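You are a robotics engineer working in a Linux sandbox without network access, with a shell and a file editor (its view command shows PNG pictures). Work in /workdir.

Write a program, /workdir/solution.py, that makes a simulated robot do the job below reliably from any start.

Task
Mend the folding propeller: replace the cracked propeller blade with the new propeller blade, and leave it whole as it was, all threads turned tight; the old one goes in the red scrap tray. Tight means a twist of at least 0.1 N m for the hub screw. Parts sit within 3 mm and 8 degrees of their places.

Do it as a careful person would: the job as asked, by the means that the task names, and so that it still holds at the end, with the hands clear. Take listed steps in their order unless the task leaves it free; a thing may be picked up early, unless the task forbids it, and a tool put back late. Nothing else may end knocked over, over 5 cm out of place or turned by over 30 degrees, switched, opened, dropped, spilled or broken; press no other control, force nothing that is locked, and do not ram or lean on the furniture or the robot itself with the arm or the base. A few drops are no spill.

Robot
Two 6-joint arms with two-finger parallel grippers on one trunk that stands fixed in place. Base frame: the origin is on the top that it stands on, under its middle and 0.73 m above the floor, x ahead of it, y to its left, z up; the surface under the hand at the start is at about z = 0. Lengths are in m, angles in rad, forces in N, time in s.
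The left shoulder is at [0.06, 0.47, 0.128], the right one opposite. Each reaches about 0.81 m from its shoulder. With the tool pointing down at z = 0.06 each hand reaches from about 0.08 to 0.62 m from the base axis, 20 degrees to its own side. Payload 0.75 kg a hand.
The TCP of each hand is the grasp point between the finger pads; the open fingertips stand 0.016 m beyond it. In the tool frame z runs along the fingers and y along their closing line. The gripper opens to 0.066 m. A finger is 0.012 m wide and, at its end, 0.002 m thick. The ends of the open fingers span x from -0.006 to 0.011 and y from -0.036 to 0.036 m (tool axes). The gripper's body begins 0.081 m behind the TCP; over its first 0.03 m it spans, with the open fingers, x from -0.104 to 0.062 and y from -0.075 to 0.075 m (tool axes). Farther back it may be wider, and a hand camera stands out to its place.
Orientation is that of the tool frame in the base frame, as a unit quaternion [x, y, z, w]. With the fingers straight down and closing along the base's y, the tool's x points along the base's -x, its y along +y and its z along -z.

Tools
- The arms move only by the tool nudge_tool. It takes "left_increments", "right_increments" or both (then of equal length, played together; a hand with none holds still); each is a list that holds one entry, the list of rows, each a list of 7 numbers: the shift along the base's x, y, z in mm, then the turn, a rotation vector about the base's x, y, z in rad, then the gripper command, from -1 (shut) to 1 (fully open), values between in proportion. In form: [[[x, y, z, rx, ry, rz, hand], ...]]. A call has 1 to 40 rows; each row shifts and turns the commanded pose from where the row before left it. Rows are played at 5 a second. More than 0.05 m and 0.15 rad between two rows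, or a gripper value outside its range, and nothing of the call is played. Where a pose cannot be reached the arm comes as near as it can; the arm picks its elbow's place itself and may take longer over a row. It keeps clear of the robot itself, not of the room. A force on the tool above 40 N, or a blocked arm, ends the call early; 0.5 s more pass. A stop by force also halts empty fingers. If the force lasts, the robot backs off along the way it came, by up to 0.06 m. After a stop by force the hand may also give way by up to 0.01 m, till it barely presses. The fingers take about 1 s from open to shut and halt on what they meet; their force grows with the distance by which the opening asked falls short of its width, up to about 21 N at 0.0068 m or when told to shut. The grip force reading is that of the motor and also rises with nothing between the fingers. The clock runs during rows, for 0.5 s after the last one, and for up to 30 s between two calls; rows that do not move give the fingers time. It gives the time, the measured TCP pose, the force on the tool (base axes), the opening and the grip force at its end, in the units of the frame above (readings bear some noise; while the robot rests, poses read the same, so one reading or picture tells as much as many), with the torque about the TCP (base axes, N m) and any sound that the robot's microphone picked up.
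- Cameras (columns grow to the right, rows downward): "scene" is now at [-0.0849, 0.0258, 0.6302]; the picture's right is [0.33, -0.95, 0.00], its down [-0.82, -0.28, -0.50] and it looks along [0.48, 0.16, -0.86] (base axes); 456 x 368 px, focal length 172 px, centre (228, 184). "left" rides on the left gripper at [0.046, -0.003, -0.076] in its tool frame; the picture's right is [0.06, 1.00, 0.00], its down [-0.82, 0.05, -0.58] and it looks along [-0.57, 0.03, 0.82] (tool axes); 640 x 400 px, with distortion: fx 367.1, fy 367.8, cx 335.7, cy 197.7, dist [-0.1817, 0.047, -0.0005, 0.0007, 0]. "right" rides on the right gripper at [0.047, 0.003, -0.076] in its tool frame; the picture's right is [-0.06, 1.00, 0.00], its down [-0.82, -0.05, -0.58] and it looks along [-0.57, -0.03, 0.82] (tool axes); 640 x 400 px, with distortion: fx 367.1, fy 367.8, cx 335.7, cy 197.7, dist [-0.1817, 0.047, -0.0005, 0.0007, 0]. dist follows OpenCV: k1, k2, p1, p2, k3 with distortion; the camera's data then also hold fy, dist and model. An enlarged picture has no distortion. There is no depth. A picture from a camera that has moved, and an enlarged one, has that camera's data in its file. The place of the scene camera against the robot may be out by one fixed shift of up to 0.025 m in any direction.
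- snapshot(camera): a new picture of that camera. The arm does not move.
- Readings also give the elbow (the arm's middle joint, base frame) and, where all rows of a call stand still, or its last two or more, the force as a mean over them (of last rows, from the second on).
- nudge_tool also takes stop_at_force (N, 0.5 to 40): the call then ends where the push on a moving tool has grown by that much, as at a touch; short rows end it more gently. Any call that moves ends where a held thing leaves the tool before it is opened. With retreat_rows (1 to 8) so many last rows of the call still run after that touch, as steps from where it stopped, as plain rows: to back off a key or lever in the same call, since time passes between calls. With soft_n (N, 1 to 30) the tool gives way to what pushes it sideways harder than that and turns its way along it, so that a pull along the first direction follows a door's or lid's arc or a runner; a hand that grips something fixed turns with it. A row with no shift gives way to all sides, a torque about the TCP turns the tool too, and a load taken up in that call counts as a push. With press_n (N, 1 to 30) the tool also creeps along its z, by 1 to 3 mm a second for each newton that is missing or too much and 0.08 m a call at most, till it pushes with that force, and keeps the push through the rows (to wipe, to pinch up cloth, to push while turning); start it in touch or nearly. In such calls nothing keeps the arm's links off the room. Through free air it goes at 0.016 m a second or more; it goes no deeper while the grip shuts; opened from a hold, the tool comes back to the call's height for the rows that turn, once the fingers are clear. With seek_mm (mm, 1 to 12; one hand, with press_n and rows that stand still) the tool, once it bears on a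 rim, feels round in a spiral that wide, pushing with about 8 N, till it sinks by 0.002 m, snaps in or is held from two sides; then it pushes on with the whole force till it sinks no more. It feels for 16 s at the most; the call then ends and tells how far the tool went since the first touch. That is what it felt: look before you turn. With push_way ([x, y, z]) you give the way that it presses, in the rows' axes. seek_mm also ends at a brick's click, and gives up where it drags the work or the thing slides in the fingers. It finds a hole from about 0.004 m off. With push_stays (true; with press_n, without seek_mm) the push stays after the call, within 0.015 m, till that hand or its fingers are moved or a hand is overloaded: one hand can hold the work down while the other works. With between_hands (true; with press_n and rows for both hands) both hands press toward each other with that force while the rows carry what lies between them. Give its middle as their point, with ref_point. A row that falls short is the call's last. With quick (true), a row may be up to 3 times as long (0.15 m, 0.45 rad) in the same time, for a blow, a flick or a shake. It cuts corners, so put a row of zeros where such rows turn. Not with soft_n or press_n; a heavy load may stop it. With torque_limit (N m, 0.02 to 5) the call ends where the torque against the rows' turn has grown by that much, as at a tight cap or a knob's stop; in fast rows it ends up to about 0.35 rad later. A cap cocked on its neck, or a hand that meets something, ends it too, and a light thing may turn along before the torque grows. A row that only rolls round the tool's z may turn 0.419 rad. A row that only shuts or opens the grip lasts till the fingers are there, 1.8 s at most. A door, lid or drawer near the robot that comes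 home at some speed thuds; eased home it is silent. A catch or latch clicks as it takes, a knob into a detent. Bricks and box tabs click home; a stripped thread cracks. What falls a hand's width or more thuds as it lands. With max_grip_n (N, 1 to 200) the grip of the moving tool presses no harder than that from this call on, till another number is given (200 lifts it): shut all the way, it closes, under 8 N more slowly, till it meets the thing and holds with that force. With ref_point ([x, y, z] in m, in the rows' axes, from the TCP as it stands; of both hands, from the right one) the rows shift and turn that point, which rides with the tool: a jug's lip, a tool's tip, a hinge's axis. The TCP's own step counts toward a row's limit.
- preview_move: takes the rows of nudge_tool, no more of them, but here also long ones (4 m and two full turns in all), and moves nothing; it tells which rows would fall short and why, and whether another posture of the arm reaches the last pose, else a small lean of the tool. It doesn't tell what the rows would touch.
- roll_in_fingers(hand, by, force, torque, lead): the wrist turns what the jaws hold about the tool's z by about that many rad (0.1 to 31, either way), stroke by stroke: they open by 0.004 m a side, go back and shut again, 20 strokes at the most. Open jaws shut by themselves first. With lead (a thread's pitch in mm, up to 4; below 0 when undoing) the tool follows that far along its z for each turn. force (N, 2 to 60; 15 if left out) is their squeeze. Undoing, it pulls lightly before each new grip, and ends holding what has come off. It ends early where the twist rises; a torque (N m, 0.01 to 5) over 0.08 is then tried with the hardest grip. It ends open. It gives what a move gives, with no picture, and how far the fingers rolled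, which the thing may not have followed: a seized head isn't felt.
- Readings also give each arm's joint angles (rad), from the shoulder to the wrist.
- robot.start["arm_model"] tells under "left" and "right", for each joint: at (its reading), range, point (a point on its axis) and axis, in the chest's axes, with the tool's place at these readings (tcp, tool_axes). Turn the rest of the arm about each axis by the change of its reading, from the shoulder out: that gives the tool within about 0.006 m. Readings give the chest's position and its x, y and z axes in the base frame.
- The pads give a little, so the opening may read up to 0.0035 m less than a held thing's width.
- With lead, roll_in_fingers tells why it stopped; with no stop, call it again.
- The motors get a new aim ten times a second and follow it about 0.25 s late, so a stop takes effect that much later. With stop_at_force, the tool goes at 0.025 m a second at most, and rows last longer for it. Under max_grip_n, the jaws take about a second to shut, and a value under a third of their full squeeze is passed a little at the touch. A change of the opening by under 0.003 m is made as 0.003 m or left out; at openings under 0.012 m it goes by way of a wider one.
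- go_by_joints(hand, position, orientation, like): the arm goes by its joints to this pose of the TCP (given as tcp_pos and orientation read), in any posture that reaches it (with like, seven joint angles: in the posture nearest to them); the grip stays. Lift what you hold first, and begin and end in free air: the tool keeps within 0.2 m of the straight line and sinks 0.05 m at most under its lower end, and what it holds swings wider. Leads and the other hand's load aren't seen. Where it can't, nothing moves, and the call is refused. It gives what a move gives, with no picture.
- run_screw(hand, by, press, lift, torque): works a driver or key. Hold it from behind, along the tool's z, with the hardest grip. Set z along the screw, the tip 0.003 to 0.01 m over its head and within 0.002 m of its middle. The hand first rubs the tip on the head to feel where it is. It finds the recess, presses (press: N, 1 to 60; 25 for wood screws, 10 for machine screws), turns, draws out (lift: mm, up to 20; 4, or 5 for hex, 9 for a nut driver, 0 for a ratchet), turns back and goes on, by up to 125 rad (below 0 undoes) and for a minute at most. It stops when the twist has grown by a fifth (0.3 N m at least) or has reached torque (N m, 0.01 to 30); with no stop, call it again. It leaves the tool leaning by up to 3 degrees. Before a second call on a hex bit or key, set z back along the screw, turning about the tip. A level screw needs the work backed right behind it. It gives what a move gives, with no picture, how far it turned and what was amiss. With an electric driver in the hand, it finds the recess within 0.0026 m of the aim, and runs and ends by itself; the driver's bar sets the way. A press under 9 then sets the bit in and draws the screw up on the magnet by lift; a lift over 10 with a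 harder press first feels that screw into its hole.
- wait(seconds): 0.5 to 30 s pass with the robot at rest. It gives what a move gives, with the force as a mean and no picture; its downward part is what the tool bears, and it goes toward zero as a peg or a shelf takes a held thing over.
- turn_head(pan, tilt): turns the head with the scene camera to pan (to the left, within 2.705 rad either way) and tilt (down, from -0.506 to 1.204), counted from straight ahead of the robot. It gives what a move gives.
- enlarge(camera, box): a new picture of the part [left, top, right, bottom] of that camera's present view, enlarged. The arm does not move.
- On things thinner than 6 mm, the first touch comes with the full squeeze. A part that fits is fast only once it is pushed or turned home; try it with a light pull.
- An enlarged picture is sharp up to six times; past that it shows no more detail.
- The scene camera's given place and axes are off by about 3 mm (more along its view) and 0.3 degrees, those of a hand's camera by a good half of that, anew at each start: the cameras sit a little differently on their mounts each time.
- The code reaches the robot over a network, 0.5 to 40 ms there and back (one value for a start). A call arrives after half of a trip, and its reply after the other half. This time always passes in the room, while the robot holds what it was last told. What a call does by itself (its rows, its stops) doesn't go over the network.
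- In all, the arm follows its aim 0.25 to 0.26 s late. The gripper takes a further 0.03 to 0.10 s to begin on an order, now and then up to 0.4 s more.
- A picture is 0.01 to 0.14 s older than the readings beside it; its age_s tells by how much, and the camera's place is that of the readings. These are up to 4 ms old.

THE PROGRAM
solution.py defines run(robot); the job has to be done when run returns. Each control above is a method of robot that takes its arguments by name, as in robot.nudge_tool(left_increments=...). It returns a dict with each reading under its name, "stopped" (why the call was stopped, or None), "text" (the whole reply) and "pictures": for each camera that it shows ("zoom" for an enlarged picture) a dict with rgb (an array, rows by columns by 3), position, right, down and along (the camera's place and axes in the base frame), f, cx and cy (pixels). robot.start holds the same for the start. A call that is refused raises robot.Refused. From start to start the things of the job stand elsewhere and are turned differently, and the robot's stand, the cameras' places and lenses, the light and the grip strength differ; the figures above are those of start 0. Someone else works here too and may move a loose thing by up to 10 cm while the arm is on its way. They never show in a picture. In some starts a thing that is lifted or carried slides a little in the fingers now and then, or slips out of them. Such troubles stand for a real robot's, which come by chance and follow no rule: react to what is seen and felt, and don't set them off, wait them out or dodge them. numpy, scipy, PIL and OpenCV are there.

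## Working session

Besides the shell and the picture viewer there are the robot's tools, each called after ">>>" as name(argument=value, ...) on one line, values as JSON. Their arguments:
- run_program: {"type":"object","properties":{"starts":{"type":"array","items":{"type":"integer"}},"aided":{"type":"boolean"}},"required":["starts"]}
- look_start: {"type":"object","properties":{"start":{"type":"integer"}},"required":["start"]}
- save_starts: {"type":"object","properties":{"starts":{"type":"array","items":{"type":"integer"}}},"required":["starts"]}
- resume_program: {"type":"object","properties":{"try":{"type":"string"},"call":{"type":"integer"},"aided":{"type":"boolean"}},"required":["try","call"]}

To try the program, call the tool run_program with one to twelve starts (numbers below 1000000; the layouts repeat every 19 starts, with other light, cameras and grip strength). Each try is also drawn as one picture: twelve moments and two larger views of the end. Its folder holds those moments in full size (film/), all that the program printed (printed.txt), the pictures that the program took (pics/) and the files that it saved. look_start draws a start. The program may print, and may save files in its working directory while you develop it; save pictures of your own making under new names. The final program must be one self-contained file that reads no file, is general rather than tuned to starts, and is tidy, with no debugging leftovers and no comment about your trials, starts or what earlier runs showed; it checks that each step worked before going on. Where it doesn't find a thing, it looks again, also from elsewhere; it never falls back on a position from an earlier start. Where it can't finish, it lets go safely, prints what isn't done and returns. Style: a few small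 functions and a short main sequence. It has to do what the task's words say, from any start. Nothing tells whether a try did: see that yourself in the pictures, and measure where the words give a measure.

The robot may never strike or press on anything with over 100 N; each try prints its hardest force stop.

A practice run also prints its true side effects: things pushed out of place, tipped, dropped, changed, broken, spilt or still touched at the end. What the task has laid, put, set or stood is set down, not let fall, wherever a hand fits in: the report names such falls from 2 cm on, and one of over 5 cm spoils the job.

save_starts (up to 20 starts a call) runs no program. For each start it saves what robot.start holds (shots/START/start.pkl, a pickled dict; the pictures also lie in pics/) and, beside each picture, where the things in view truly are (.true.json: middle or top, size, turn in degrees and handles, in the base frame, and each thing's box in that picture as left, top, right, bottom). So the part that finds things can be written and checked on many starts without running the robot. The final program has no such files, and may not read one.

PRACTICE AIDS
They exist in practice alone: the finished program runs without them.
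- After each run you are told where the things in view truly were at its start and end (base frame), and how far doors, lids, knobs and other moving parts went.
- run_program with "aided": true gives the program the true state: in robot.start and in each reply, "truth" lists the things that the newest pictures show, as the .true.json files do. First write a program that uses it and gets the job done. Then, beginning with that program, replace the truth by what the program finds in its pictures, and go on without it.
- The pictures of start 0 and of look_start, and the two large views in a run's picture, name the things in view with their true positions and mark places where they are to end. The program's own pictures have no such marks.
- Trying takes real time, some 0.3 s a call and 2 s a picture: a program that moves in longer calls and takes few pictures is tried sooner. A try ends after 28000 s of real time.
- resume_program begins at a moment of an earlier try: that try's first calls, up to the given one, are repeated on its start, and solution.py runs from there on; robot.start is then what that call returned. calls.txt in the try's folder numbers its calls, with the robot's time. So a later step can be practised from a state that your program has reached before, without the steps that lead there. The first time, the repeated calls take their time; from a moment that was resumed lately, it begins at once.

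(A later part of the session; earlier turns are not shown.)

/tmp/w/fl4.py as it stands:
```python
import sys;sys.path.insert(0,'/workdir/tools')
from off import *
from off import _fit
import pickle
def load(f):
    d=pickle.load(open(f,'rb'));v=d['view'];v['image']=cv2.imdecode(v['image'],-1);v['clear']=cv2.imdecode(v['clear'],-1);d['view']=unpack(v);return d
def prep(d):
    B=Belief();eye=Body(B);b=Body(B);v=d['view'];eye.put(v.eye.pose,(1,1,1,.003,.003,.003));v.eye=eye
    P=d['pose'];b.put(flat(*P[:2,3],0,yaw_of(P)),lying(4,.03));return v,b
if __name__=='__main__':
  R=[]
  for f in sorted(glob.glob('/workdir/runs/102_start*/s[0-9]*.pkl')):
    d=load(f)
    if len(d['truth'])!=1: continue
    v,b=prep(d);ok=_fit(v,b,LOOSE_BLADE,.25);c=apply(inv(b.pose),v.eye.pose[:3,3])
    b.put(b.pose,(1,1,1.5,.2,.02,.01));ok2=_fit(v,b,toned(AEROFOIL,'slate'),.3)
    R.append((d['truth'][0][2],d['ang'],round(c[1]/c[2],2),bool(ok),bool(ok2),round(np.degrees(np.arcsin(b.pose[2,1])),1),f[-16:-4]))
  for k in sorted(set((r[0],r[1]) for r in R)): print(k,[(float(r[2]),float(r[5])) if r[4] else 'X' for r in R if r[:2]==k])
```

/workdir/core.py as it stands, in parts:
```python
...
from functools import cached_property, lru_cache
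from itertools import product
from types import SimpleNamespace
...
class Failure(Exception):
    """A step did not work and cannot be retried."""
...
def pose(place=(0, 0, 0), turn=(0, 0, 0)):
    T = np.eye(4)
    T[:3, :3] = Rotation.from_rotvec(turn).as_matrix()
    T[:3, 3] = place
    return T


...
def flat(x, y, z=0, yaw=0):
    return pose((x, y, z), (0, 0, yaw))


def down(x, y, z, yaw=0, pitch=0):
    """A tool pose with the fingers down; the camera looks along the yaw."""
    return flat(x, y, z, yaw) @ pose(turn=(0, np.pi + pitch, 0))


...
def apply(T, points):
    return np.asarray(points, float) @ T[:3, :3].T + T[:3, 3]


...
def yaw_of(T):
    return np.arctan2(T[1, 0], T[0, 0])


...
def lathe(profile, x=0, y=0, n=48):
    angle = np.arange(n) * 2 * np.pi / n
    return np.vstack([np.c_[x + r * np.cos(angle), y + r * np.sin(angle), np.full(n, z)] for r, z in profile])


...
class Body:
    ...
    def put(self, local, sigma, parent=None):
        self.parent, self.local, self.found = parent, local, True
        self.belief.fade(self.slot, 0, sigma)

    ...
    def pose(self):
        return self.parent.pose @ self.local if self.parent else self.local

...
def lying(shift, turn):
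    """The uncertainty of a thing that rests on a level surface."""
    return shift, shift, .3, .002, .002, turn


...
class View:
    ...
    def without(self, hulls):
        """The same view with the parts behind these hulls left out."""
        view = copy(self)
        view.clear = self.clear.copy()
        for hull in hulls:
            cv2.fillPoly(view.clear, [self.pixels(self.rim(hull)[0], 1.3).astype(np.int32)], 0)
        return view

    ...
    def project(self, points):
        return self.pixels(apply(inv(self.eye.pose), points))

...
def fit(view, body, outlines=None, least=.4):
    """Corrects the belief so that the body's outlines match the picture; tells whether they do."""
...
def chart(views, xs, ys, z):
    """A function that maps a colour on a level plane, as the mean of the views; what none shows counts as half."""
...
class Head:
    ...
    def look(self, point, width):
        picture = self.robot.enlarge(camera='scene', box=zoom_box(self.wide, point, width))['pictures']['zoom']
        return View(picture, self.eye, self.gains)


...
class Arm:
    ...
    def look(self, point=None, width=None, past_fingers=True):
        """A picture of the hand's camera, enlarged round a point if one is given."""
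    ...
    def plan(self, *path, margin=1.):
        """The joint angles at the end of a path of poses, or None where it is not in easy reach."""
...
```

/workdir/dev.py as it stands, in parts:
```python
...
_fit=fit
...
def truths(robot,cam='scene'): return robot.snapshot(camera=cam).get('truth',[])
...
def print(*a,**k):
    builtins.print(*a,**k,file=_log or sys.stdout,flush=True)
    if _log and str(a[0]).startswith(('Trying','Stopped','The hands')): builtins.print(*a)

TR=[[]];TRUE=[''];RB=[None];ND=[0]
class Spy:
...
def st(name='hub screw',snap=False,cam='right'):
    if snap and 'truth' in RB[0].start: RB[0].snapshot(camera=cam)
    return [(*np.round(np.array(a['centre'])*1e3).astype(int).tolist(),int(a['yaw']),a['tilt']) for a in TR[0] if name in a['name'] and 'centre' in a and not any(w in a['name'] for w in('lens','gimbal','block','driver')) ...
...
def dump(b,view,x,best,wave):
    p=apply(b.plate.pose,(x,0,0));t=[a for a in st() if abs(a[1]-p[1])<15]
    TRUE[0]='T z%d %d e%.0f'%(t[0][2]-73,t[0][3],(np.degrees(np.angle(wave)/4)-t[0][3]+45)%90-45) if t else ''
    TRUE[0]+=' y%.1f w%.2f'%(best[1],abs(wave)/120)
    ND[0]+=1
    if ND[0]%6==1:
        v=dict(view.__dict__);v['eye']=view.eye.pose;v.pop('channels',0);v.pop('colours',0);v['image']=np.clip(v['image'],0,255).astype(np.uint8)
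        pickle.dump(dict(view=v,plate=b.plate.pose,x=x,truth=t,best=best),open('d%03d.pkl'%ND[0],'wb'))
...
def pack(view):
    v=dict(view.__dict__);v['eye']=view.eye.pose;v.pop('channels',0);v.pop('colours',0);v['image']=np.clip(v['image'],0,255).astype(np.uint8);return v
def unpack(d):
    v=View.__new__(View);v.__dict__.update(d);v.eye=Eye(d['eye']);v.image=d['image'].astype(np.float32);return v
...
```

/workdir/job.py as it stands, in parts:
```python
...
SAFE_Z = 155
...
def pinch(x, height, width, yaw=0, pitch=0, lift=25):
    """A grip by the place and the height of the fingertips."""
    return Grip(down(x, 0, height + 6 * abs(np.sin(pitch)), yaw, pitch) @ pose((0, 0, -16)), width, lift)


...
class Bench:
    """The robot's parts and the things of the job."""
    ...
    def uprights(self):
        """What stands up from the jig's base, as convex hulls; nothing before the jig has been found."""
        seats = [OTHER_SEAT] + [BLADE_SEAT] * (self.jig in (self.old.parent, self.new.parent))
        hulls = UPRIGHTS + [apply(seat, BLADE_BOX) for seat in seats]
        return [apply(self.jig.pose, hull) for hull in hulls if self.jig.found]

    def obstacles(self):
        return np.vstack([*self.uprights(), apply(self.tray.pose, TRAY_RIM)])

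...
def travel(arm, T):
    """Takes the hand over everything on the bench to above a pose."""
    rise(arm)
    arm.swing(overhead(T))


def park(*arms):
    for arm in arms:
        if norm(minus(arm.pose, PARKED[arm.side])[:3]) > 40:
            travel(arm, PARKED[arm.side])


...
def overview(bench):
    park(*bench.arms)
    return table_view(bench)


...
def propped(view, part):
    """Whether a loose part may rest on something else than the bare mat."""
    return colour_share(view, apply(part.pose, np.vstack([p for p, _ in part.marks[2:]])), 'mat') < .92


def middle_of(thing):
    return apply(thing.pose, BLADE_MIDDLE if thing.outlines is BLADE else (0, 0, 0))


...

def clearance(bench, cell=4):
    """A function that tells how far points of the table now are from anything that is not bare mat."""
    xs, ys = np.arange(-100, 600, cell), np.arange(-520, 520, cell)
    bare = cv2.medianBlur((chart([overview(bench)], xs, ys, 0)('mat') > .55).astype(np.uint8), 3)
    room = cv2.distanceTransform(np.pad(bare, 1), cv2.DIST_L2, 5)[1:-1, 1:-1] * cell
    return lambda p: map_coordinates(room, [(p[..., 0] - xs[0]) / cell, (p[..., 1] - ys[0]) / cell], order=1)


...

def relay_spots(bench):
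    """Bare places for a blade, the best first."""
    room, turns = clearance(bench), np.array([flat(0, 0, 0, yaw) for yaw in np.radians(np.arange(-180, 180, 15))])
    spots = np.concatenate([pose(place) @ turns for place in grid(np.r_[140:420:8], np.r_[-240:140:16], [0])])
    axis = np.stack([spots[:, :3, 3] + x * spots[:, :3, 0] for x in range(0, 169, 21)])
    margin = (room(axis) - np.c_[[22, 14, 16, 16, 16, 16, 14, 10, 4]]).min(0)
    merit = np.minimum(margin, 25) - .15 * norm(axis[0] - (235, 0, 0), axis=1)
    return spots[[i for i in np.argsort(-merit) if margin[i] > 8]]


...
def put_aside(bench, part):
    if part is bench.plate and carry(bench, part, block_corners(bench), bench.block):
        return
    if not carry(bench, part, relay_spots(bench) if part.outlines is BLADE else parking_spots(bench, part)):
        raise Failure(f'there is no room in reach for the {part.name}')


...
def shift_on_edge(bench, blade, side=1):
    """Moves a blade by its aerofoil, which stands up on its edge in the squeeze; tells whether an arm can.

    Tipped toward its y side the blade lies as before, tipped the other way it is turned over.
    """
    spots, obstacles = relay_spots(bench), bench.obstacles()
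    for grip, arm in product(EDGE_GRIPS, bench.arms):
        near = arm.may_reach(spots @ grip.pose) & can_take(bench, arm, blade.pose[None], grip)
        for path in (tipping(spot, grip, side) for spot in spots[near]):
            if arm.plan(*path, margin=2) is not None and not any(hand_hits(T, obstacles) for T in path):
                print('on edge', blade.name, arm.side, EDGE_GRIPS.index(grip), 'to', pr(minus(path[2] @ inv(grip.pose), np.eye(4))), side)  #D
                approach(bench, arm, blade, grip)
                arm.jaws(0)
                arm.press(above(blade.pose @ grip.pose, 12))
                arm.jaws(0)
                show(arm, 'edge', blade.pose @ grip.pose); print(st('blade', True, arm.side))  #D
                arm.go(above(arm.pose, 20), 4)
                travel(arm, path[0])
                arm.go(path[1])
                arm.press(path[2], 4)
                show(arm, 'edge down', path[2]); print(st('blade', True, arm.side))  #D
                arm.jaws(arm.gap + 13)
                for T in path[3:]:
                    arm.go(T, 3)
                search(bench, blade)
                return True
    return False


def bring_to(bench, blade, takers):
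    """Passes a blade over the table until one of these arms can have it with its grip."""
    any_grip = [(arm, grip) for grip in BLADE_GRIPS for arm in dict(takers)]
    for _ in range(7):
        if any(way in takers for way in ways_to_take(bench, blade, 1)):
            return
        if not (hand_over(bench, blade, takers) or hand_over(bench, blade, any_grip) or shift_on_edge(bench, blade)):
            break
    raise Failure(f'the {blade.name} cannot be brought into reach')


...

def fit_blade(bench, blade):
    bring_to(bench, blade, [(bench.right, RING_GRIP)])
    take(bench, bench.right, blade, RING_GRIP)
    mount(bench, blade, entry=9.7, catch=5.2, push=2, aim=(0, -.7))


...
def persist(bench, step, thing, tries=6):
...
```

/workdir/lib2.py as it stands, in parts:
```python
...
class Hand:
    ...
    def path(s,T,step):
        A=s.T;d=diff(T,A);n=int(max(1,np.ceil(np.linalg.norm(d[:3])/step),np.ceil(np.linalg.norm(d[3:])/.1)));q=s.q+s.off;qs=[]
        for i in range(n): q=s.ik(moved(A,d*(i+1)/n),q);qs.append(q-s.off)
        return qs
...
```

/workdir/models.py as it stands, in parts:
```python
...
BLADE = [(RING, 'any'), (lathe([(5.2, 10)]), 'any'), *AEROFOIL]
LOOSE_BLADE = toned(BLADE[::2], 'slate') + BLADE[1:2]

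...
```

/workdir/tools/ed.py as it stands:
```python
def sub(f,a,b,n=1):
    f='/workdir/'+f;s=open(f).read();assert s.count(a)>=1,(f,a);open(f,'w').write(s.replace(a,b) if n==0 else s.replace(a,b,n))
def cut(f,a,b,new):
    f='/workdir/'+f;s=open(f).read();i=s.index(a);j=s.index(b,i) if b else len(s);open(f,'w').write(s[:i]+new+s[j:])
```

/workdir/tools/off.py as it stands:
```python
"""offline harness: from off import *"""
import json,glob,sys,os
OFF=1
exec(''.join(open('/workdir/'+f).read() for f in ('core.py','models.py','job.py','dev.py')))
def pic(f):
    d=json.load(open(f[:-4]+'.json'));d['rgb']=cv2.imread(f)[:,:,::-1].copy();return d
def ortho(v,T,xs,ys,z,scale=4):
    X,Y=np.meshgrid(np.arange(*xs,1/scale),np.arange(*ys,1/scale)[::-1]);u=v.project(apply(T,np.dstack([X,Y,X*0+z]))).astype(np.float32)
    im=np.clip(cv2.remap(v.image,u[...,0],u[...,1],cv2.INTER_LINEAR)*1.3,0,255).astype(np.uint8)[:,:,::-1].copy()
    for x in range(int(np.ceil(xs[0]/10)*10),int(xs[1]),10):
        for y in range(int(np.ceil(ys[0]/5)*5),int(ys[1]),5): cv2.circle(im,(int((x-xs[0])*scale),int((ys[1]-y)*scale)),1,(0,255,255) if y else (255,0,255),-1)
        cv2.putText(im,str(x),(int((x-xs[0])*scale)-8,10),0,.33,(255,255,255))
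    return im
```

```bash
cd /tmp/w && cat > fl7.py <<'E'
from fl4 import *
from off import _fit
D=[load(f)|dict(f=f) for f in sorted(glob.glob('/workdir/runs/102_start*/s[0-9]*.pkl'))]
D=[d for d in D if len(d['truth'])==1 and d['truth'][0][2] in(0,174)]
hole=(lathe([(5.2,10)]),'any')
for name,(outl,sz) in dict(a=([(lathe([(11.4,10),(12,9.4)]),'any'),hole],1),b=([(lathe([(11.7,9.7)]),'any'),hole],3),c=([(lathe([(11.4,10),(11.7,9.7)]),'any'),hole],3),d=([(lathe([(11.9,9.6)]),'any')],3),e=([(lathe([(11.4,10),(12,9.4)]),'any'),hole],3)).items():
  R=[]
  for d in D:
    v=copy(d['view']);v,b=prep(dict(d,view=v));ok=_fit(v,b,LOOSE_BLADE,.25)
    b.put(b.pose@pose((0,0,10),(-.04,0,0))@pose((0,0,-10)),(sz,sz,sz,.3,.02,.0));ok2=_fit(v,b,outl,.6)
    if ok2: R.append((d['truth'][0][2],d['ang']>0,np.degrees(np.arcsin(b.pose[2,1]))))
  R=np.array(R)
  print(name,len(R),len(D),*['| %d %d: %.1f+-%.1f [%.1f %.1f]'%(t,s,x.mean(),x.std(),x.min(),x.max()) for t in(0,174) for s in(0,1) for x in [R[(R[:,0]==t)&(R[:,1]==s),2]]])
E
python fl7.py; grep -v agree /workdir/runs/102_start22/log.txt | sed -n '18,45p' | cut -c1-150 | tr -s ' '
```

```text
a 67 71 | 0 0: 0.3+-0.6 [-0.9 1.4] | 0 1: -0.5+-2.0 [-2.4 6.0] | 174 0: -4.3+-1.4 [-7.1 -2.0] | 174 1: -5.0+-1.0 [-8.0 -4.2]
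b 68 71 | 0 0: -1.2+-0.6 [-2.7 -0.3] | 0 1: 1.0+-2.0 [-0.9 7.9] | 174 0: -6.0+-1.0 [-8.1 -4.2] | 174 1: -3.9+-1.0 [-6.5 -2.9]
c 68 71 | 0 0: -1.1+-0.8 [-2.7 0.5] | 0 1: 0.9+-2.0 [-0.9 7.8] | 174 0: -6.0+-1.0 [-8.1 -4.2] | 174 1: -3.9+-0.9 [-6.6 -3.1]
d 66 71 | 0 0: -0.3+-0.5 [-1.2 0.6] | 0 1: -0.6+-1.2 [-3.3 1.2] | 174 0: -5.0+-1.2 [-7.1 -2.7] | 174 1: -3.9+-2.4 [-7.5 6.3]
e 67 71 | 0 0: 0.2+-0.5 [-0.8 1.1] | 0 1: -0.4+-2.0 [-2.3 6.2] | 174 0: -4.5+-1.2 [-6.6 -2.1] | 174 1: -5.1+-0.9 [-7.7 -4.2]
 fit17 propeller jig True 127 239 rel [ 0.9 -1.6 0. 0.3 0.2 0.1] at [256.2 -47.8 0. -0. -0. -0.2]
carry new blade left [-0. 0. 19. 0. 0. 0.] to [180. 48. 0. 0. 0. 135.]
 fit18 new blade True 94 112 rel [ 1.8 -1.4 -0.4 0.1 0. 0.1] at [ 237.2 298.5 0. 0. 0. -125.5]
 fit19 new blade False 0 141 rel [0. 0. 0. 0. 0. 0.] at [ 237.2 298.5 0. 0. 0. -125.5]
Trying again: the new blade is not where it was
 TRUTH ('cracked', [(255, -146, 67, -90, 0)]) ('blade', [(255, 46, 67, 90, 0), (162, 315, 5, -146, 0), (255, -146, 67, -90, 0)]) ('hub plate', [(255,
locate new blade 0.95 [ 225.2 358.5 0. -0. -0. -145.6]
 fit21 new blade True 66 108 rel [-2.3 -2.3 2. 0.1 0.2 0.3] at [ 227.9 360.7 -0. 0. -0. -146. ]
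carry new blade left [ -4. 0. 20. -22.4 0. 178.6] to [180. 48. 0. 0. 0. -90.]
 fit22 new blade True 50 63 rel [-2.4 -2.2 -1.4 0.1 -0.2 0.1] at [ 227.6 358.2 0. 0. -0. -146.1]
 fit23 new blade True 59 83 rel [-0.7 1. -0.4 -0. -0.1 0.2] at [ 228. 358.4 0. 0. -0. -146.3]
 fit24 new blade True 78 141 rel [ 0. 0.2 -0.4 -0. -0. -0. ] at [ 227.8 358.6 0.1 0. -0. -146.2]
at l t67 [ 0.3 0.4 -1. 0.1 0.1 -0.2] F [-0.2 -0.1 -1.8] gap 36.0 
shut l t68 [ 0.3 0.4 -1. 0.1 0.1 -0.3] F [ 2. -1. -0.2] gap 23.1 
up l t71 [ 0.6 0.4 0.5 0.2 0. -0.2] F [-2.8 0.6 -4.2] gap 23.1 
 fit25 new blade True 51 90 rel [ 0.1 0.2 1.8 -0.2 0. -0.1] at [181.9 45.2 30.8 0.1 -0.1 -89.7]
 fit26 new blade True 80 111 rel [ 0. 0. -0. -0.1 -0. -0. ] at [181.9 45.2 30.8 0.2 -0. -89.7]
in hand new blade [ 0.2 0.1 0.5 -0.1 -0.4 -0.4] gap 23.1 [(255, 46, 67, 90, 0), (178, -37, 38, -90, 1), (255, -146, 67, -90, 0)]
set l t84 [-0.6 0.7 -1.6 0.1 0.2 -0.1] F [-1.3 1. 0.1] gap 23.1 
SIDE -90 right 185 0 [([0.176, -0.034, 0.008], -90.0, 6)]
SIDE -55 left 185 0 [([0.176, -0.034, 0.008], -90.0, 6)]
SIDE -125 right 185 0 [([0.176, -0.034, 0.008], -90.0, 6)]
FLIP False
SIDE -90 right 185 0 [([0.176, -0.034, 0.008], -90.0, 6)]
SIDE -55 left 185 0 [([0.176, -0.034, 0.008], -90.0, 6)]
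SIDE -125 right 185 0 [([0.176, -0.034, 0.008], -90.0, 6)]
FLIP False
SIDE -90 right 185 0 [([0.176, -0.034, 0.008], -90.0, 6)]
```

```bash
cd /tmp/w && cat > cl.py <<'E'
import sys;sys.path.insert(0,'/workdir/tools')
from off import *
import pickle
ims=[]
for f in ['100_start58/m105','100_start85/m096','100_start76/m090']:
    v=unpack(pickle.load(open('/workdir/runs/'+f+'.pkl','rb'))['views'][0]);row=[]
    for cell,med in((4,1),(2,0)):
        xs,ys=np.arange(0,520,cell),np.arange(-420,260,cell);m=chart([v],xs,ys,0)('mat');bare=(m>.55).astype(np.uint8)
        if med: bare=cv2.medianBlur(bare,3)
        row.append(cv2.cvtColor(cv2.resize((bare*255 if med else m*255).astype(np.uint8),(340,260),interpolation=0)[::-1,::-1],cv2.COLOR_GRAY2BGR))
    X,Y=np.meshgrid(xs,ys,indexing='ij');u=v.project(np.dstack([X,Y,X*0])).astype(np.float32);row.append(np.clip(cv2.remap(v.image,u,None,1)*1.3,0,255).astype(np.uint8)[::-1,::-1,::-1])
    ims.append(np.hstack(row))
cv2.imwrite('/tmp/m.png',np.vstack(ims))
E
python cl.py
```

```text
(no output)
```

View /tmp/m.png

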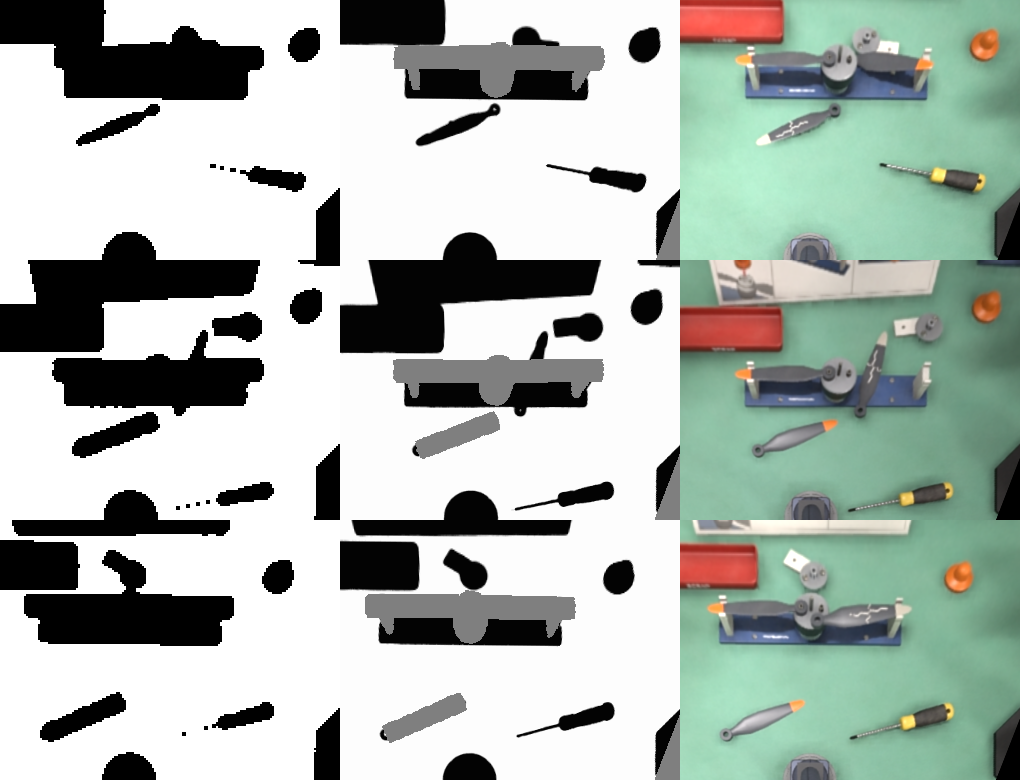

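```bash
cd /workdir && python - <<'E'
import sys;sys.path.insert(0,'tools')
from ed import *
sub('job.py',"def clearance(bench, cell=4):","def clearance(bench, cell=2):")
sub('job.py','''def relay_spots(bench):
    """Bare places for a blade, the best first."""''','''def relay_spots(bench, elbow_room=16):
    """Bare places for a blade, the best first; the elbow room is what its aerofoil needs to each side."""''')
sub('job.py',"np.c_[[22, 14, 16, 16, 16, 16, 14, 10, 4]]","np.c_[[22, 14, 16, 16, elbow_room, elbow_room, 14, 10, 4]]")
sub('job.py',"spots, obstacles = relay_spots(bench), bench.obstacles()","spots, obstacles = relay_spots(bench, 40), bench.obstacles()")
sub('tools/plan.py',"relay_spots(bench), bench.obstacles()","relay_spots(bench,40), bench.obstacles()")
sub('models.py',"LOOSE_BLADE =","RING_FACE = [(lathe([(12, 9.4), (11.4, 10)]), 'any'), BLADE[1]]\nLOOSE_BLADE =")
sub('job.py','def bring_to(','''def ring_rolls(bench, blade):
    """Measures from several sides how far the ring of a blade on the mat is rolled."""
    for angle, arm in product((1.57, -1.57, 1, -1, 2.15, -2.15), bench.arms):
        lookout = flat(*blade.pose[:2, 3], 0, yaw_of(blade.pose) + angle) @ down(-170, 0, SAFE_Z)
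        if arm.plan(lookout) is not None:
            park(*(other for other in bench.arms if other is not arm))
            travel(arm, lookout)
            blade.put(flat(*blade.pose[:2, 3], 0, yaw_of(blade.pose)), lying(4, .03))
            if fit(arm.look(apply(blade.pose, (50, 0, 0)), 230).without(bench.uprights()), blade, LOOSE_BLADE, .25):
                level = blade.pose
                blade.put(level @ pose(turn=(-.04, 0, 0)), (1, 1, 1.5, .3, .02, 0))
                view = arm.look(apply(level, (0, 0, 8)), 70).without(bench.uprights())
                seen, roll = fit(view, blade, RING_FACE, .6), blade.pose[2, 1]
                blade.put(level, lying(2, .02))
                dump_side(view, blade, angle, roll, seen)  #D
                if seen:
                    yield roll


def face_up(bench, blade):
    """Lays a fallen blade on the bare mat with its right side up; upside down it rests rolled by 5 degrees."""
    if blade.parent or abs(blade.pose[2, 3]) > 2 or propped(overview(bench), blade):
        put_aside(bench, blade)
    for _ in range(8):
        rolls = list(islice(ring_rolls(bench, blade), 3))
        print('rolls', np.degrees(rolls).round(1), st('propeller blade', True, 'scene')[1:])  #D
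        if rolls and np.median(rolls) > -.042:
            blade.fallen = False
            return
        if not (rolls and shift_on_edge(bench, blade, -1)):
            put_aside(bench, blade)
    raise Failure(f'the {blade.name} does not turn over')


def bring_to(''')
sub('core.py',"from itertools import product","from itertools import islice, product")
sub('job.py','''def fit_blade(bench, blade):
''','''def fit_blade(bench, blade):
    if blade.fallen:
        face_up(bench, blade)
''')
E
cat >> dev.py <<'E'
def dump_side(v,t,ang,roll,seen):
    tr=[(a['centre'],a['yaw'],a['tilt']) for a in TR[0] if a['name']=='propeller blade' and norm(np.array(a['centre'])*1e3-middle_of(t))<45]
    v=pack(v);v['image']=cv2.imencode('.png',v['image'])[1];v['clear']=cv2.imencode('.png',v['clear'])[1];ND[0]+=1
    pickle.dump(dict(view=v,pose=t.pose,truth=tr,ang=ang),open('s%03d.pkl'%ND[0],'wb'));print('SIDE',ang,bool(seen),'%.1f'%np.degrees(roll),[a[2] for a in tr])
E
cat > e.py <<'E'
def tilt_of(t):
    for cam in('scene','right','left'):
        for a in truths(RB[0],cam):
            if a['name']=='propeller blade' and norm(np.array(a['centre'])*1e3-middle_of(t))<45: return a['tilt']
    return -1
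def main(robot):
    global EDGE_GRIPS
    robot=Spy(robot);b=Bench(robot);t=b.new;persist(b,survey,b.jig);persist(b,remove_cap,b.cap);G0=EDGE_GRIPS
    V=[(x,h) for x in(60,82,125) for h in(-2.5,)]+[(104,-.5),(104,-2.5)];k0=int(abs(robot.start['left_tcp_pos'][0])*1e4)
    try:
        for k in range(9):
            was=tilt_of(t);x,h=(104,-2.5) if was<90 else V[k0%5];k0+=was>90
            EDGE_GRIPS=[pinch(x,h,33 if x<100 else 28,flip,pitch) for pitch in (0,.25,.45,-.25,.6,-.45) for flip in (0,np.pi)]
            r=[0]
            def f(b,t): r[0]=shift_on_edge(b,t,-1) or put_aside(b,t)
            persist(b,f,t);print('FLIP',x,h,r[0],was,tilt_of(t))
            if k%3==1: list(islice(ring_rolls(b,t),3))
    except Failure as f: print('FAILED',f)
    park(*b.arms)
E
./mk; cd /tmp/w; timeout 500 python /workdir/tools/plan.py 0 57 2>&1 | grep -E 'FAIL|EDGE|Error' | cut -c1-200
```

```text
5/5 r (440 -460 0) r (410 -320 89) r0 (228 0 150) l0 (420 248 -89) | EDGEl4 (188 128 59) l0 (228 0 150) r0 3s
5/24 r (440 -460 0) r (410 -320 89) r0 (228 0 150) l0 (420 248 -89) | EDGEl2 (156 -16 59) l13 (204 -96 75) r0 2s
5/43 r (440 -460 0) r (410 -320 89) r0 (228 0 150) l0 (420 248 -89) | EDGEl4 (172 112 59) l0 (228 0 150) r0 3s
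```

>>> run_program(starts=[20,22,24,27,29,32,35,37], aided=true)

```text
start 20: the program ran to its end; ended at 560 s after 416 calls; force stops 2, the hardest at 40 N; side effects: none; picture: runs/103_start20/film.png
truly, at the start (base frame, m): propeller blade middle [0.355, 0.046, 0.067], turned 90.0 degrees; propeller blade middle [0.194, 0.057, 0.005], turned -133.0 degrees; hub plate middle [0.355, -0.05, 0.08], turned -90.0 degrees; spinner cap middle [0.355, -0.05, 0.094], turned -90.0 degrees; cracked propeller blade middle [0.355, -0.146, 0.067], turned -90.0 degrees; scrap top [0.47, 0.17, 0.004], turned -90.0 degrees; red scrap tray middle [0.47, 0.17, 0.011], turned -90.0 degrees; cross screwdriver middle [0.173, -0.236, 0.015], turned 78.0 degrees; screw block middle [0.423, -0.137, 0.004], turned -96.0 degrees; lens cap middle [0.275, 0.405, 0.006], turned -90.0 degrees; camera lens middle [0.46, 0.405, 0.015], turned -90.0 degrees; propeller leaflet middle [0.639, -0.084, 0.133], turned -91.0 degrees; large silver thumb nut middle [0.275, 0.48, 0.007], turned -90.0 degrees
truly, at the end (base frame, m): propeller blade middle [0.355, 0.046, 0.067], turned 90.0 degrees; propeller blade middle [0.225, -0.056, 0.002], turned -40.0 degrees; hub plate middle [0.355, -0.05, 0.08], turned -90.0 degrees; spinner cap middle [0.43, -0.345, 0.018], turned -90.0 degrees; cracked propeller blade middle [0.355, -0.146, 0.067], turned -90.0 degrees; scrap top [0.47, 0.17, 0.004], turned -90.0 degrees; lens cap middle [0.275, 0.405, 0.006], turned -90.0 degrees; cross screwdriver middle [0.173, -0.236, 0.015], turned 78.0 degrees; large silver thumb nut middle [0.275, 0.48, 0.007], turned -90.0 degrees; camera lens middle [0.46, 0.405, 0.015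], turned -90.0 degrees; screw block middle [0.423, -0.137, 0.004], turned -96.0 degrees; pan motor middle [0.275, 0.555, 0.01], turned -90.0 degrees; survey camera middle [0.46, 0.515, 0.022], turned -90.0 degrees; red scrap tray middle [0.47, 0.17, 0.011], turned -90.0 degrees; gimbal yoke middle [0.62, -0.38, 0.033], turned -92.0 degrees; gimbal mounting plate middle [0.36, 0.68, 0.024], turned -90.0 degrees

start 22: the program ran to its end; ended at 568 s after 421 calls; force stops 0; side effects: none; picture: runs/103_start22/film.png
truly, at the start (base frame, m): propeller blade middle [0.255, 0.046, 0.067], turned 90.0 degrees; propeller blade middle [0.19, 0.233, 0.005], turned -125.0 degrees; hub plate middle [0.255, -0.05, 0.08], turned -90.0 degrees; spinner cap middle [0.255, -0.05, 0.094], turned -90.0 degrees; cracked propeller blade middle [0.255, -0.146, 0.067], turned -90.0 degrees; scrap top [0.347, 0.028, 0.004], turned -89.0 degrees; propeller leaflet middle [0.519, 0.015, 0.133], turned -92.0 degrees; red scrap tray middle [0.347, 0.028, 0.011], turned -89.0 degrees; screw block middle [0.347, -0.211, 0.004], turned -62.0 degrees; cross screwdriver middle [0.115, -0.156, 0.015], turned 61.0 degrees; gimbal yoke middle [0.52, -0.38, 0.033], turned -92.0 degrees; camera lens middle [0.36, 0.405, 0.015], turned -90.0 degrees; lens cap middle [0.175, 0.405, 0.006], turned -90.0 degrees
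truly, at the end (base frame, m): propeller blade middle [0.255, 0.046, 0.067], turned 90.0 degrees; propeller blade middle [0.11, 0.085, 0.005], turned 150.0 degrees; hub plate middle [0.255, -0.05, 0.08], turned -90.0 degrees; hub screw middle [0.255, -0.068, 0.073], turned -90.0 degrees; spinner cap middle [0.401, -0.299, 0.018], turned -90.0 degrees; cracked propeller blade middle [0.255, -0.146, 0.067], turned -90.0 degrees; scrap top [0.347, 0.028, 0.004], turned -89.0 degrees; camera lens middle [0.36, 0.405, 0.015], turned -90.0 degrees; screw block middle [0.347, -0.211, 0.004], turned -62.0 degrees; lens cap middle [0.175, 0.405, 0.006], turned -90.0 degrees; survey camera middle [0.36, 0.515, 0.022], turned -90.0 degrees; large silver thumb nut middle [0.175, 0.48, 0.007], turned -90.0 degrees; gimbal yoke middle [0.52, -0.38, 0.033], turned -92.0 degrees; cross screwdriver middle [0.115, -0.156, 0.015], turned 61.0 degrees; pan motor middle [0.175, 0.555, 0.01], turned -90.0 degrees; red scrap tray middle [0.347, 0.028, 0.011], turned -89.0 degrees

start 24: the program ran to its end; ended at 583 s after 443 calls; force stops 0; side effects: none; picture: runs/103_start24/film.png
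truly, at the start (base frame, m): propeller blade middle [0.305, 0.046, 0.067], turned 90.0 degrees; propeller blade middle [0.061, 0.144, 0.005], turned 33.0 degrees; hub plate middle [0.305, -0.05, 0.08], turned -90.0 degrees; spinner cap middle [0.305, -0.05, 0.094], turned -90.0 degrees; cracked propeller blade middle [0.305, -0.146, 0.067], turned -90.0 degrees; scrap top [0.42, 0.17, 0.004], turned -90.0 degrees; screw block middle [0.402, -0.201, 0.004], turned -113.0 degrees; cross screwdriver middle [0.134, -0.133, 0.015], turned 118.0 degrees; propeller leaflet middle [0.594, -0.029, 0.133], turned -90.0 degrees; red scrap tray middle [0.42, 0.17, 0.011], turned -90.0 degrees; gimbal yoke middle [0.57, -0.38, 0.033], turned -92.0 degrees; lens cap middle [0.225, 0.405, 0.006], turned -90.0 degrees
truly, at the end (base frame, m): propeller blade middle [0.305, 0.046, 0.067], turned 90.0 degrees; propeller blade middle [0.183, 0.075, 0.005], turned 104.0 degrees; hub plate middle [0.305, -0.05, 0.08], turned -90.0 degrees; hub screw middle [0.305, -0.032, 0.073], turned -90.0 degrees; hub screw middle [0.305, -0.068, 0.073], turned -90.0 degrees; spinner cap middle [0.422, -0.351, 0.018], turned -90.0 degrees; cracked propeller blade middle [0.305, -0.146, 0.067], turned -90.0 degrees; scrap top [0.42, 0.17, 0.004], turned -90.0 degrees; lens cap middle [0.225, 0.405, 0.006], turned -90.0 degrees; camera lens middle [0.41, 0.405, 0.015], turned -90.0 degrees; screw block middle [0.402, -0.201, 0.004], turned -113.0 degrees; large silver thumb nut middle [0.225, 0.48, 0.007], turned -90.0 degrees; survey camera middle [0.41, 0.515, 0.022], turned -90.0 degrees; red scrap tray middle [0.42, 0.17, 0.011], turned -90.0 degrees; pan motor middle [0.225, 0.555, 0.01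], turned -90.0 degrees; cross screwdriver middle [0.134, -0.133, 0.015], turned 118.0 degrees
Trying again: the new blade is not where it was
Trying again: the left arm was held up on its way: stopped in row 4 (left hand): the held thing left the tool; the commanded pose is now the measured one

start 27: the program ran to its end; ended at 597 s after 429 calls; force stops 1, the hardest at 40 N; side effects: none; picture: runs/103_start27/film.png
truly, at the start (base frame, m): propeller blade middle [0.355, 0.046, 0.067], turned 90.0 degrees; propeller blade middle [0.191, 0.049, 0.005], turned -26.0 degrees; hub plate middle [0.355, -0.05, 0.08], turned -90.0 degrees; spinner cap middle [0.355, -0.05, 0.094], turned -90.0 degrees; cracked propeller blade middle [0.355, -0.146, 0.067], turned -90.0 degrees; scrap top [0.47, 0.17, 0.004], turned -90.0 degrees; red scrap tray middle [0.47, 0.17, 0.011], turned -90.0 degrees; cross screwdriver middle [0.165, -0.235, 0.015], turned 67.0 degrees; screw block middle [0.462, -0.112, 0.004], turned -117.0 degrees; lens cap middle [0.275, 0.405, 0.006], turned -90.0 degrees; camera lens middle [0.46, 0.405, 0.015], turned -90.0 degrees; propeller leaflet middle [0.63, -0.029, 0.133], turned -93.0 degrees; large silver thumb nut middle [0.275, 0.48, 0.007], turned -90.0 degrees
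truly, at the end (base frame, m): propeller blade middle [0.355, 0.046, 0.067], turned 90.0 degrees; propeller blade middle [0.168, -0.014, 0.005], turned -165.0 degrees; hub plate middle [0.355, -0.05, 0.08], turned -90.0 degrees; hub screw middle [0.355, -0.032, 0.073], turned -90.0 degrees; hub screw middle [0.355, -0.068, 0.073], turned -90.0 degrees; spinner cap middle [0.415, -0.349, 0.018], turned -90.0 degrees; cracked propeller blade middle [0.355, -0.146, 0.067], turned -90.0 degrees; scrap top [0.47, 0.17, 0.004], turned -90.0 degrees; lens cap middle [0.275, 0.405, 0.006], turned -90.0 degrees; large silver thumb nut middle [0.275, 0.48, 0.007], turned -90.0 degrees; cross screwdriver middle [0.165, -0.235, 0.015], turned 67.0 degrees; camera lens middle [0.46, 0.405, 0.015], turned -90.0 degrees; pan motor middle [0.275, 0.555, 0.01], turned -90.0 degrees; survey camera middle [0.46, 0.515, 0.022], turned -90.0 degrees; red scrap tray middle [0.47, 0.17, 0.011], turned -90.0 degrees; screw block middle [0.462, -0.112, 0.004], turned -117.0 degrees

start 29: the program ran to its end; ended at 587 s after 443 calls; force stops 0; side effects: none; picture: runs/103_start29/film.png
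truly, at the start (base frame, m): propeller blade middle [0.305, -0.004, 0.067], turned 90.0 degrees; propeller blade middle [0.228, 0.184, 0.005], turned 71.0 degrees; hub plate middle [0.305, -0.1, 0.08], turned -90.0 degrees; spinner cap middle [0.305, -0.1, 0.094], turned -90.0 degrees; cracked propeller blade middle [0.305, -0.196, 0.067], turned -90.0 degrees; scrap top [0.42, 0.12, 0.004], turned -90.0 degrees; red scrap tray middle [0.42, 0.12, 0.011], turned -90.0 degrees; screw block middle [0.4, -0.156, 0.004], turned -108.0 degrees; propeller leaflet middle [0.583, -0.066, 0.133], turned -89.0 degrees; cross screwdriver middle [0.143, -0.237, 0.015], turned 109.0 degrees; gimbal yoke middle [0.57, -0.43, 0.033], turned -92.0 degrees; camera lens middle [0.41, 0.355, 0.015], turned -90.0 degrees; lens cap middle [0.225, 0.355, 0.006], turned -90.0 degrees
truly, at the end (base frame, m): propeller blade middle [0.306, -0.005, 0.067], turned 90.0 degrees; propeller blade middle [0.159, 0.023, 0.002], turned 167.0 degrees; hub plate middle [0.305, -0.1, 0.08], turned -90.0 degrees; hub screw middle [0.305, -0.082, 0.073], turned -90.0 degrees; hub screw middle [0.305, -0.118, 0.073], turned -90.0 degrees; spinner cap middle [0.417, -0.355, 0.018], turned -89.0 degrees; cracked propeller blade middle [0.305, -0.196, 0.067], turned -90.0 degrees; scrap top [0.42, 0.12, 0.004], turned -90.0 degrees; lens cap middle [0.225, 0.355, 0.006], turned -90.0 degrees; camera lens middle [0.41, 0.355, 0.015], turned -90.0 degrees; large silver thumb nut middle [0.225, 0.43, 0.007], turned -90.0 degrees; survey camera middle [0.41, 0.465, 0.022], turned -90.0 degrees; cross screwdriver middle [0.143, -0.237, 0.015], turned 109.0 degrees; pan motor middle [0.225, 0.505, 0.01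], turned -90.0 degrees; screw block middle [0.4, -0.156, 0.004], turned -108.0 degrees; red scrap tray middle [0.42, 0.12, 0.011], turned -90.0 degrees
Trying again: the left arm was held up on its way: stopped in row 6 (left hand): the held thing left the tool; the commanded pose is now the measured one

start 32: the program ran to its end; ended at 576 s after 409 calls; force stops 0; side effects: none; picture: runs/103_start32/film.png
truly, at the start (base frame, m): propeller blade middle [0.355, -0.004, 0.067], turned 90.0 degrees; propeller blade middle [0.309, 0.201, 0.005], turned -4.0 degrees; hub plate middle [0.355, -0.1, 0.08], turned -90.0 degrees; spinner cap middle [0.355, -0.1, 0.094], turned -90.0 degrees; cracked propeller blade middle [0.355, -0.196, 0.067], turned -90.0 degrees; scrap top [0.47, 0.12, 0.004], turned -90.0 degrees; cross screwdriver middle [0.23, -0.281, 0.015], turned 114.0 degrees; red scrap tray middle [0.47, 0.12, 0.011], turned -90.0 degrees; screw block middle [0.485, -0.187, 0.004], turned -80.0 degrees; lens cap middle [0.275, 0.355, 0.006], turned -90.0 degrees; camera lens middle [0.46, 0.355, 0.015], turned -90.0 degrees; propeller leaflet middle [0.639, -0.095, 0.133], turned -91.0 degrees; large silver thumb nut middle [0.275, 0.43, 0.007], turned -90.0 degrees; survey camera middle [0.46, 0.465, 0.022], turned -90.0 degrees
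truly, at the end (base frame, m): propeller blade middle [0.355, -0.004, 0.067], turned 90.0 degrees; propeller blade middle [0.205, 0.082, 0.005], turned 110.0 degrees; hub plate middle [0.355, -0.1, 0.08], turned -90.0 degrees; hub screw middle [0.355, -0.082, 0.073], turned -90.0 degrees; hub screw middle [0.355, -0.118, 0.073], turned -90.0 degrees; spinner cap middle [0.426, -0.386, 0.018], turned -89.0 degrees; cracked propeller blade middle [0.355, -0.196, 0.067], turned -90.0 degrees; scrap top [0.47, 0.12, 0.004], turned -90.0 degrees; lens cap middle [0.275, 0.355, 0.006], turned -90.0 degrees; cross screwdriver middle [0.23, -0.281, 0.015], turned 114.0 degrees; large silver thumb nut middle [0.275, 0.43, 0.007], turned -90.0 degrees; camera lens middle [0.46, 0.355, 0.015], turned -90.0 degrees; pan motor middle [0.275, 0.505, 0.01], turned -90.0 degrees; survey camera middle [0.46, 0.465, 0.022], turned -90.0 degrees; screw block middle [0.485, -0.187, 0.004], turned -80.0 degrees; red scrap tray middle [0.47, 0.12, 0.011], turned -90.0 degrees

start 35: the program ran to its end; ended at 589 s after 421 calls; force stops 0; side effects: none; picture: runs/103_start35/film.png
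truly, at the start (base frame, m): propeller blade middle [0.355, 0.046, 0.067], turned 90.0 degrees; propeller blade middle [0.175, 0.003, 0.005], turned -171.0 degrees; hub plate middle [0.355, -0.05, 0.08], turned -90.0 degrees; spinner cap middle [0.355, -0.05, 0.094], turned -90.0 degrees; cracked propeller blade middle [0.355, -0.146, 0.067], turned -90.0 degrees; scrap top [0.424, 0.05, 0.004], turned -90.0 degrees; red scrap tray middle [0.424, 0.05, 0.011], turned -90.0 degrees; cross screwdriver middle [0.23, -0.257, 0.015], turned 85.0 degrees; screw block middle [0.433, -0.214, 0.004], turned -109.0 degrees; propeller leaflet middle [0.626, 0.083, 0.133], turned -86.0 degrees; lens cap middle [0.275, 0.405, 0.006], turned -90.0 degrees; camera lens middle [0.46, 0.405, 0.015], turned -90.0 degrees; gimbal yoke middle [0.62, -0.38, 0.033], turned -92.0 degrees
truly, at the end (base frame, m): propeller blade middle [0.355, 0.046, 0.067], turned 90.0 degrees; propeller blade middle [0.175, 0.154, 0.005], turned 79.0 degrees; hub plate middle [0.355, -0.05, 0.08], turned -90.0 degrees; spinner cap middle [0.422, -0.347, 0.018], turned -89.0 degrees; cracked propeller blade middle [0.355, -0.146, 0.067], turned -90.0 degrees; scrap top [0.424, 0.05, 0.004], turned -90.0 degrees; lens cap middle [0.275, 0.405, 0.006], turned -90.0 degrees; cross screwdriver middle [0.23, -0.257, 0.015], turned 85.0 degrees; large silver thumb nut middle [0.275, 0.48, 0.007], turned -90.0 degrees; camera lens middle [0.46, 0.405, 0.015], turned -90.0 degrees; screw block middle [0.433, -0.214, 0.004], turned -109.0 degrees; pan motor middle [0.275, 0.555, 0.01], turned -90.0 degrees; survey camera middle [0.46, 0.515, 0.022], turned -90.0 degrees; red scrap tray middle [0.424,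 0.05, 0.011], turned -90.0 degrees; gimbal yoke middle [0.62, -0.38, 0.033], turned -92.0 degrees; gimbal mounting plate middle [0.36, 0.68, 0.024], turned -90.0 degrees

start 37: the program ran to its end; ended at 574 s after 415 calls; force stops 0; side effects: none; picture: runs/103_start37/film.png
truly, at the start (base frame, m): propeller blade middle [0.305, -0.004, 0.067], turned 90.0 degrees; propeller blade middle [0.186, 0.161, 0.005], turned 144.0 degrees; hub plate middle [0.305, -0.1, 0.08], turned -90.0 degrees; spinner cap middle [0.305, -0.1, 0.094], turned -90.0 degrees; cracked propeller blade middle [0.305, -0.196, 0.067], turned -90.0 degrees; scrap top [0.42, 0.12, 0.004], turned -90.0 degrees; screw block middle [0.406, -0.13, 0.004], turned -117.0 degrees; red scrap tray middle [0.42, 0.12, 0.011], turned -90.0 degrees; gimbal yoke middle [0.57, -0.43, 0.033], turned -92.0 degrees; cross screwdriver middle [0.11, -0.225, 0.015], turned 91.0 degrees; propeller leaflet middle [0.594, -0.055, 0.133], turned -90.0 degrees; lens cap middle [0.225, 0.355, 0.006], turned -90.0 degrees; camera lens middle [0.41, 0.355, 0.015], turned -90.0 degrees
truly, at the end (base frame, m): propeller blade middle [0.305, -0.004, 0.067], turned 90.0 degrees; propeller blade middle [0.23, 0.162, 0.002], turned 101.0 degrees; hub plate middle [0.305, -0.1, 0.08], turned -90.0 degrees; hub screw middle [0.305, -0.082, 0.073], turned -90.0 degrees; spinner cap middle [0.432, -0.375, 0.018], turned -90.0 degrees; cracked propeller blade middle [0.305, -0.196, 0.067], turned -90.0 degrees; scrap top [0.42, 0.12, 0.004], turned -90.0 degrees; lens cap middle [0.225, 0.355, 0.006], turned -90.0 degrees; camera lens middle [0.41, 0.355, 0.015], turned -90.0 degrees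; large silver thumb nut middle [0.225, 0.43, 0.007], turned -90.0 degrees; survey camera middle [0.41, 0.465, 0.022], turned -90.0 degrees; pan motor middle [0.225, 0.505, 0.01], turned -90.0 degrees; cross screwdriver middle [0.11, -0.225, 0.015], turned 91.0 degrees; screw block middle [0.406, -0.13, 0.004], turned -117.0 degrees; red scrap tray middle [0.42, 0.12, 0.011], turned -90.0 degrees; gimbal yoke middle [0.57, -0.43, 0.033], turned -92.0 degrees
```

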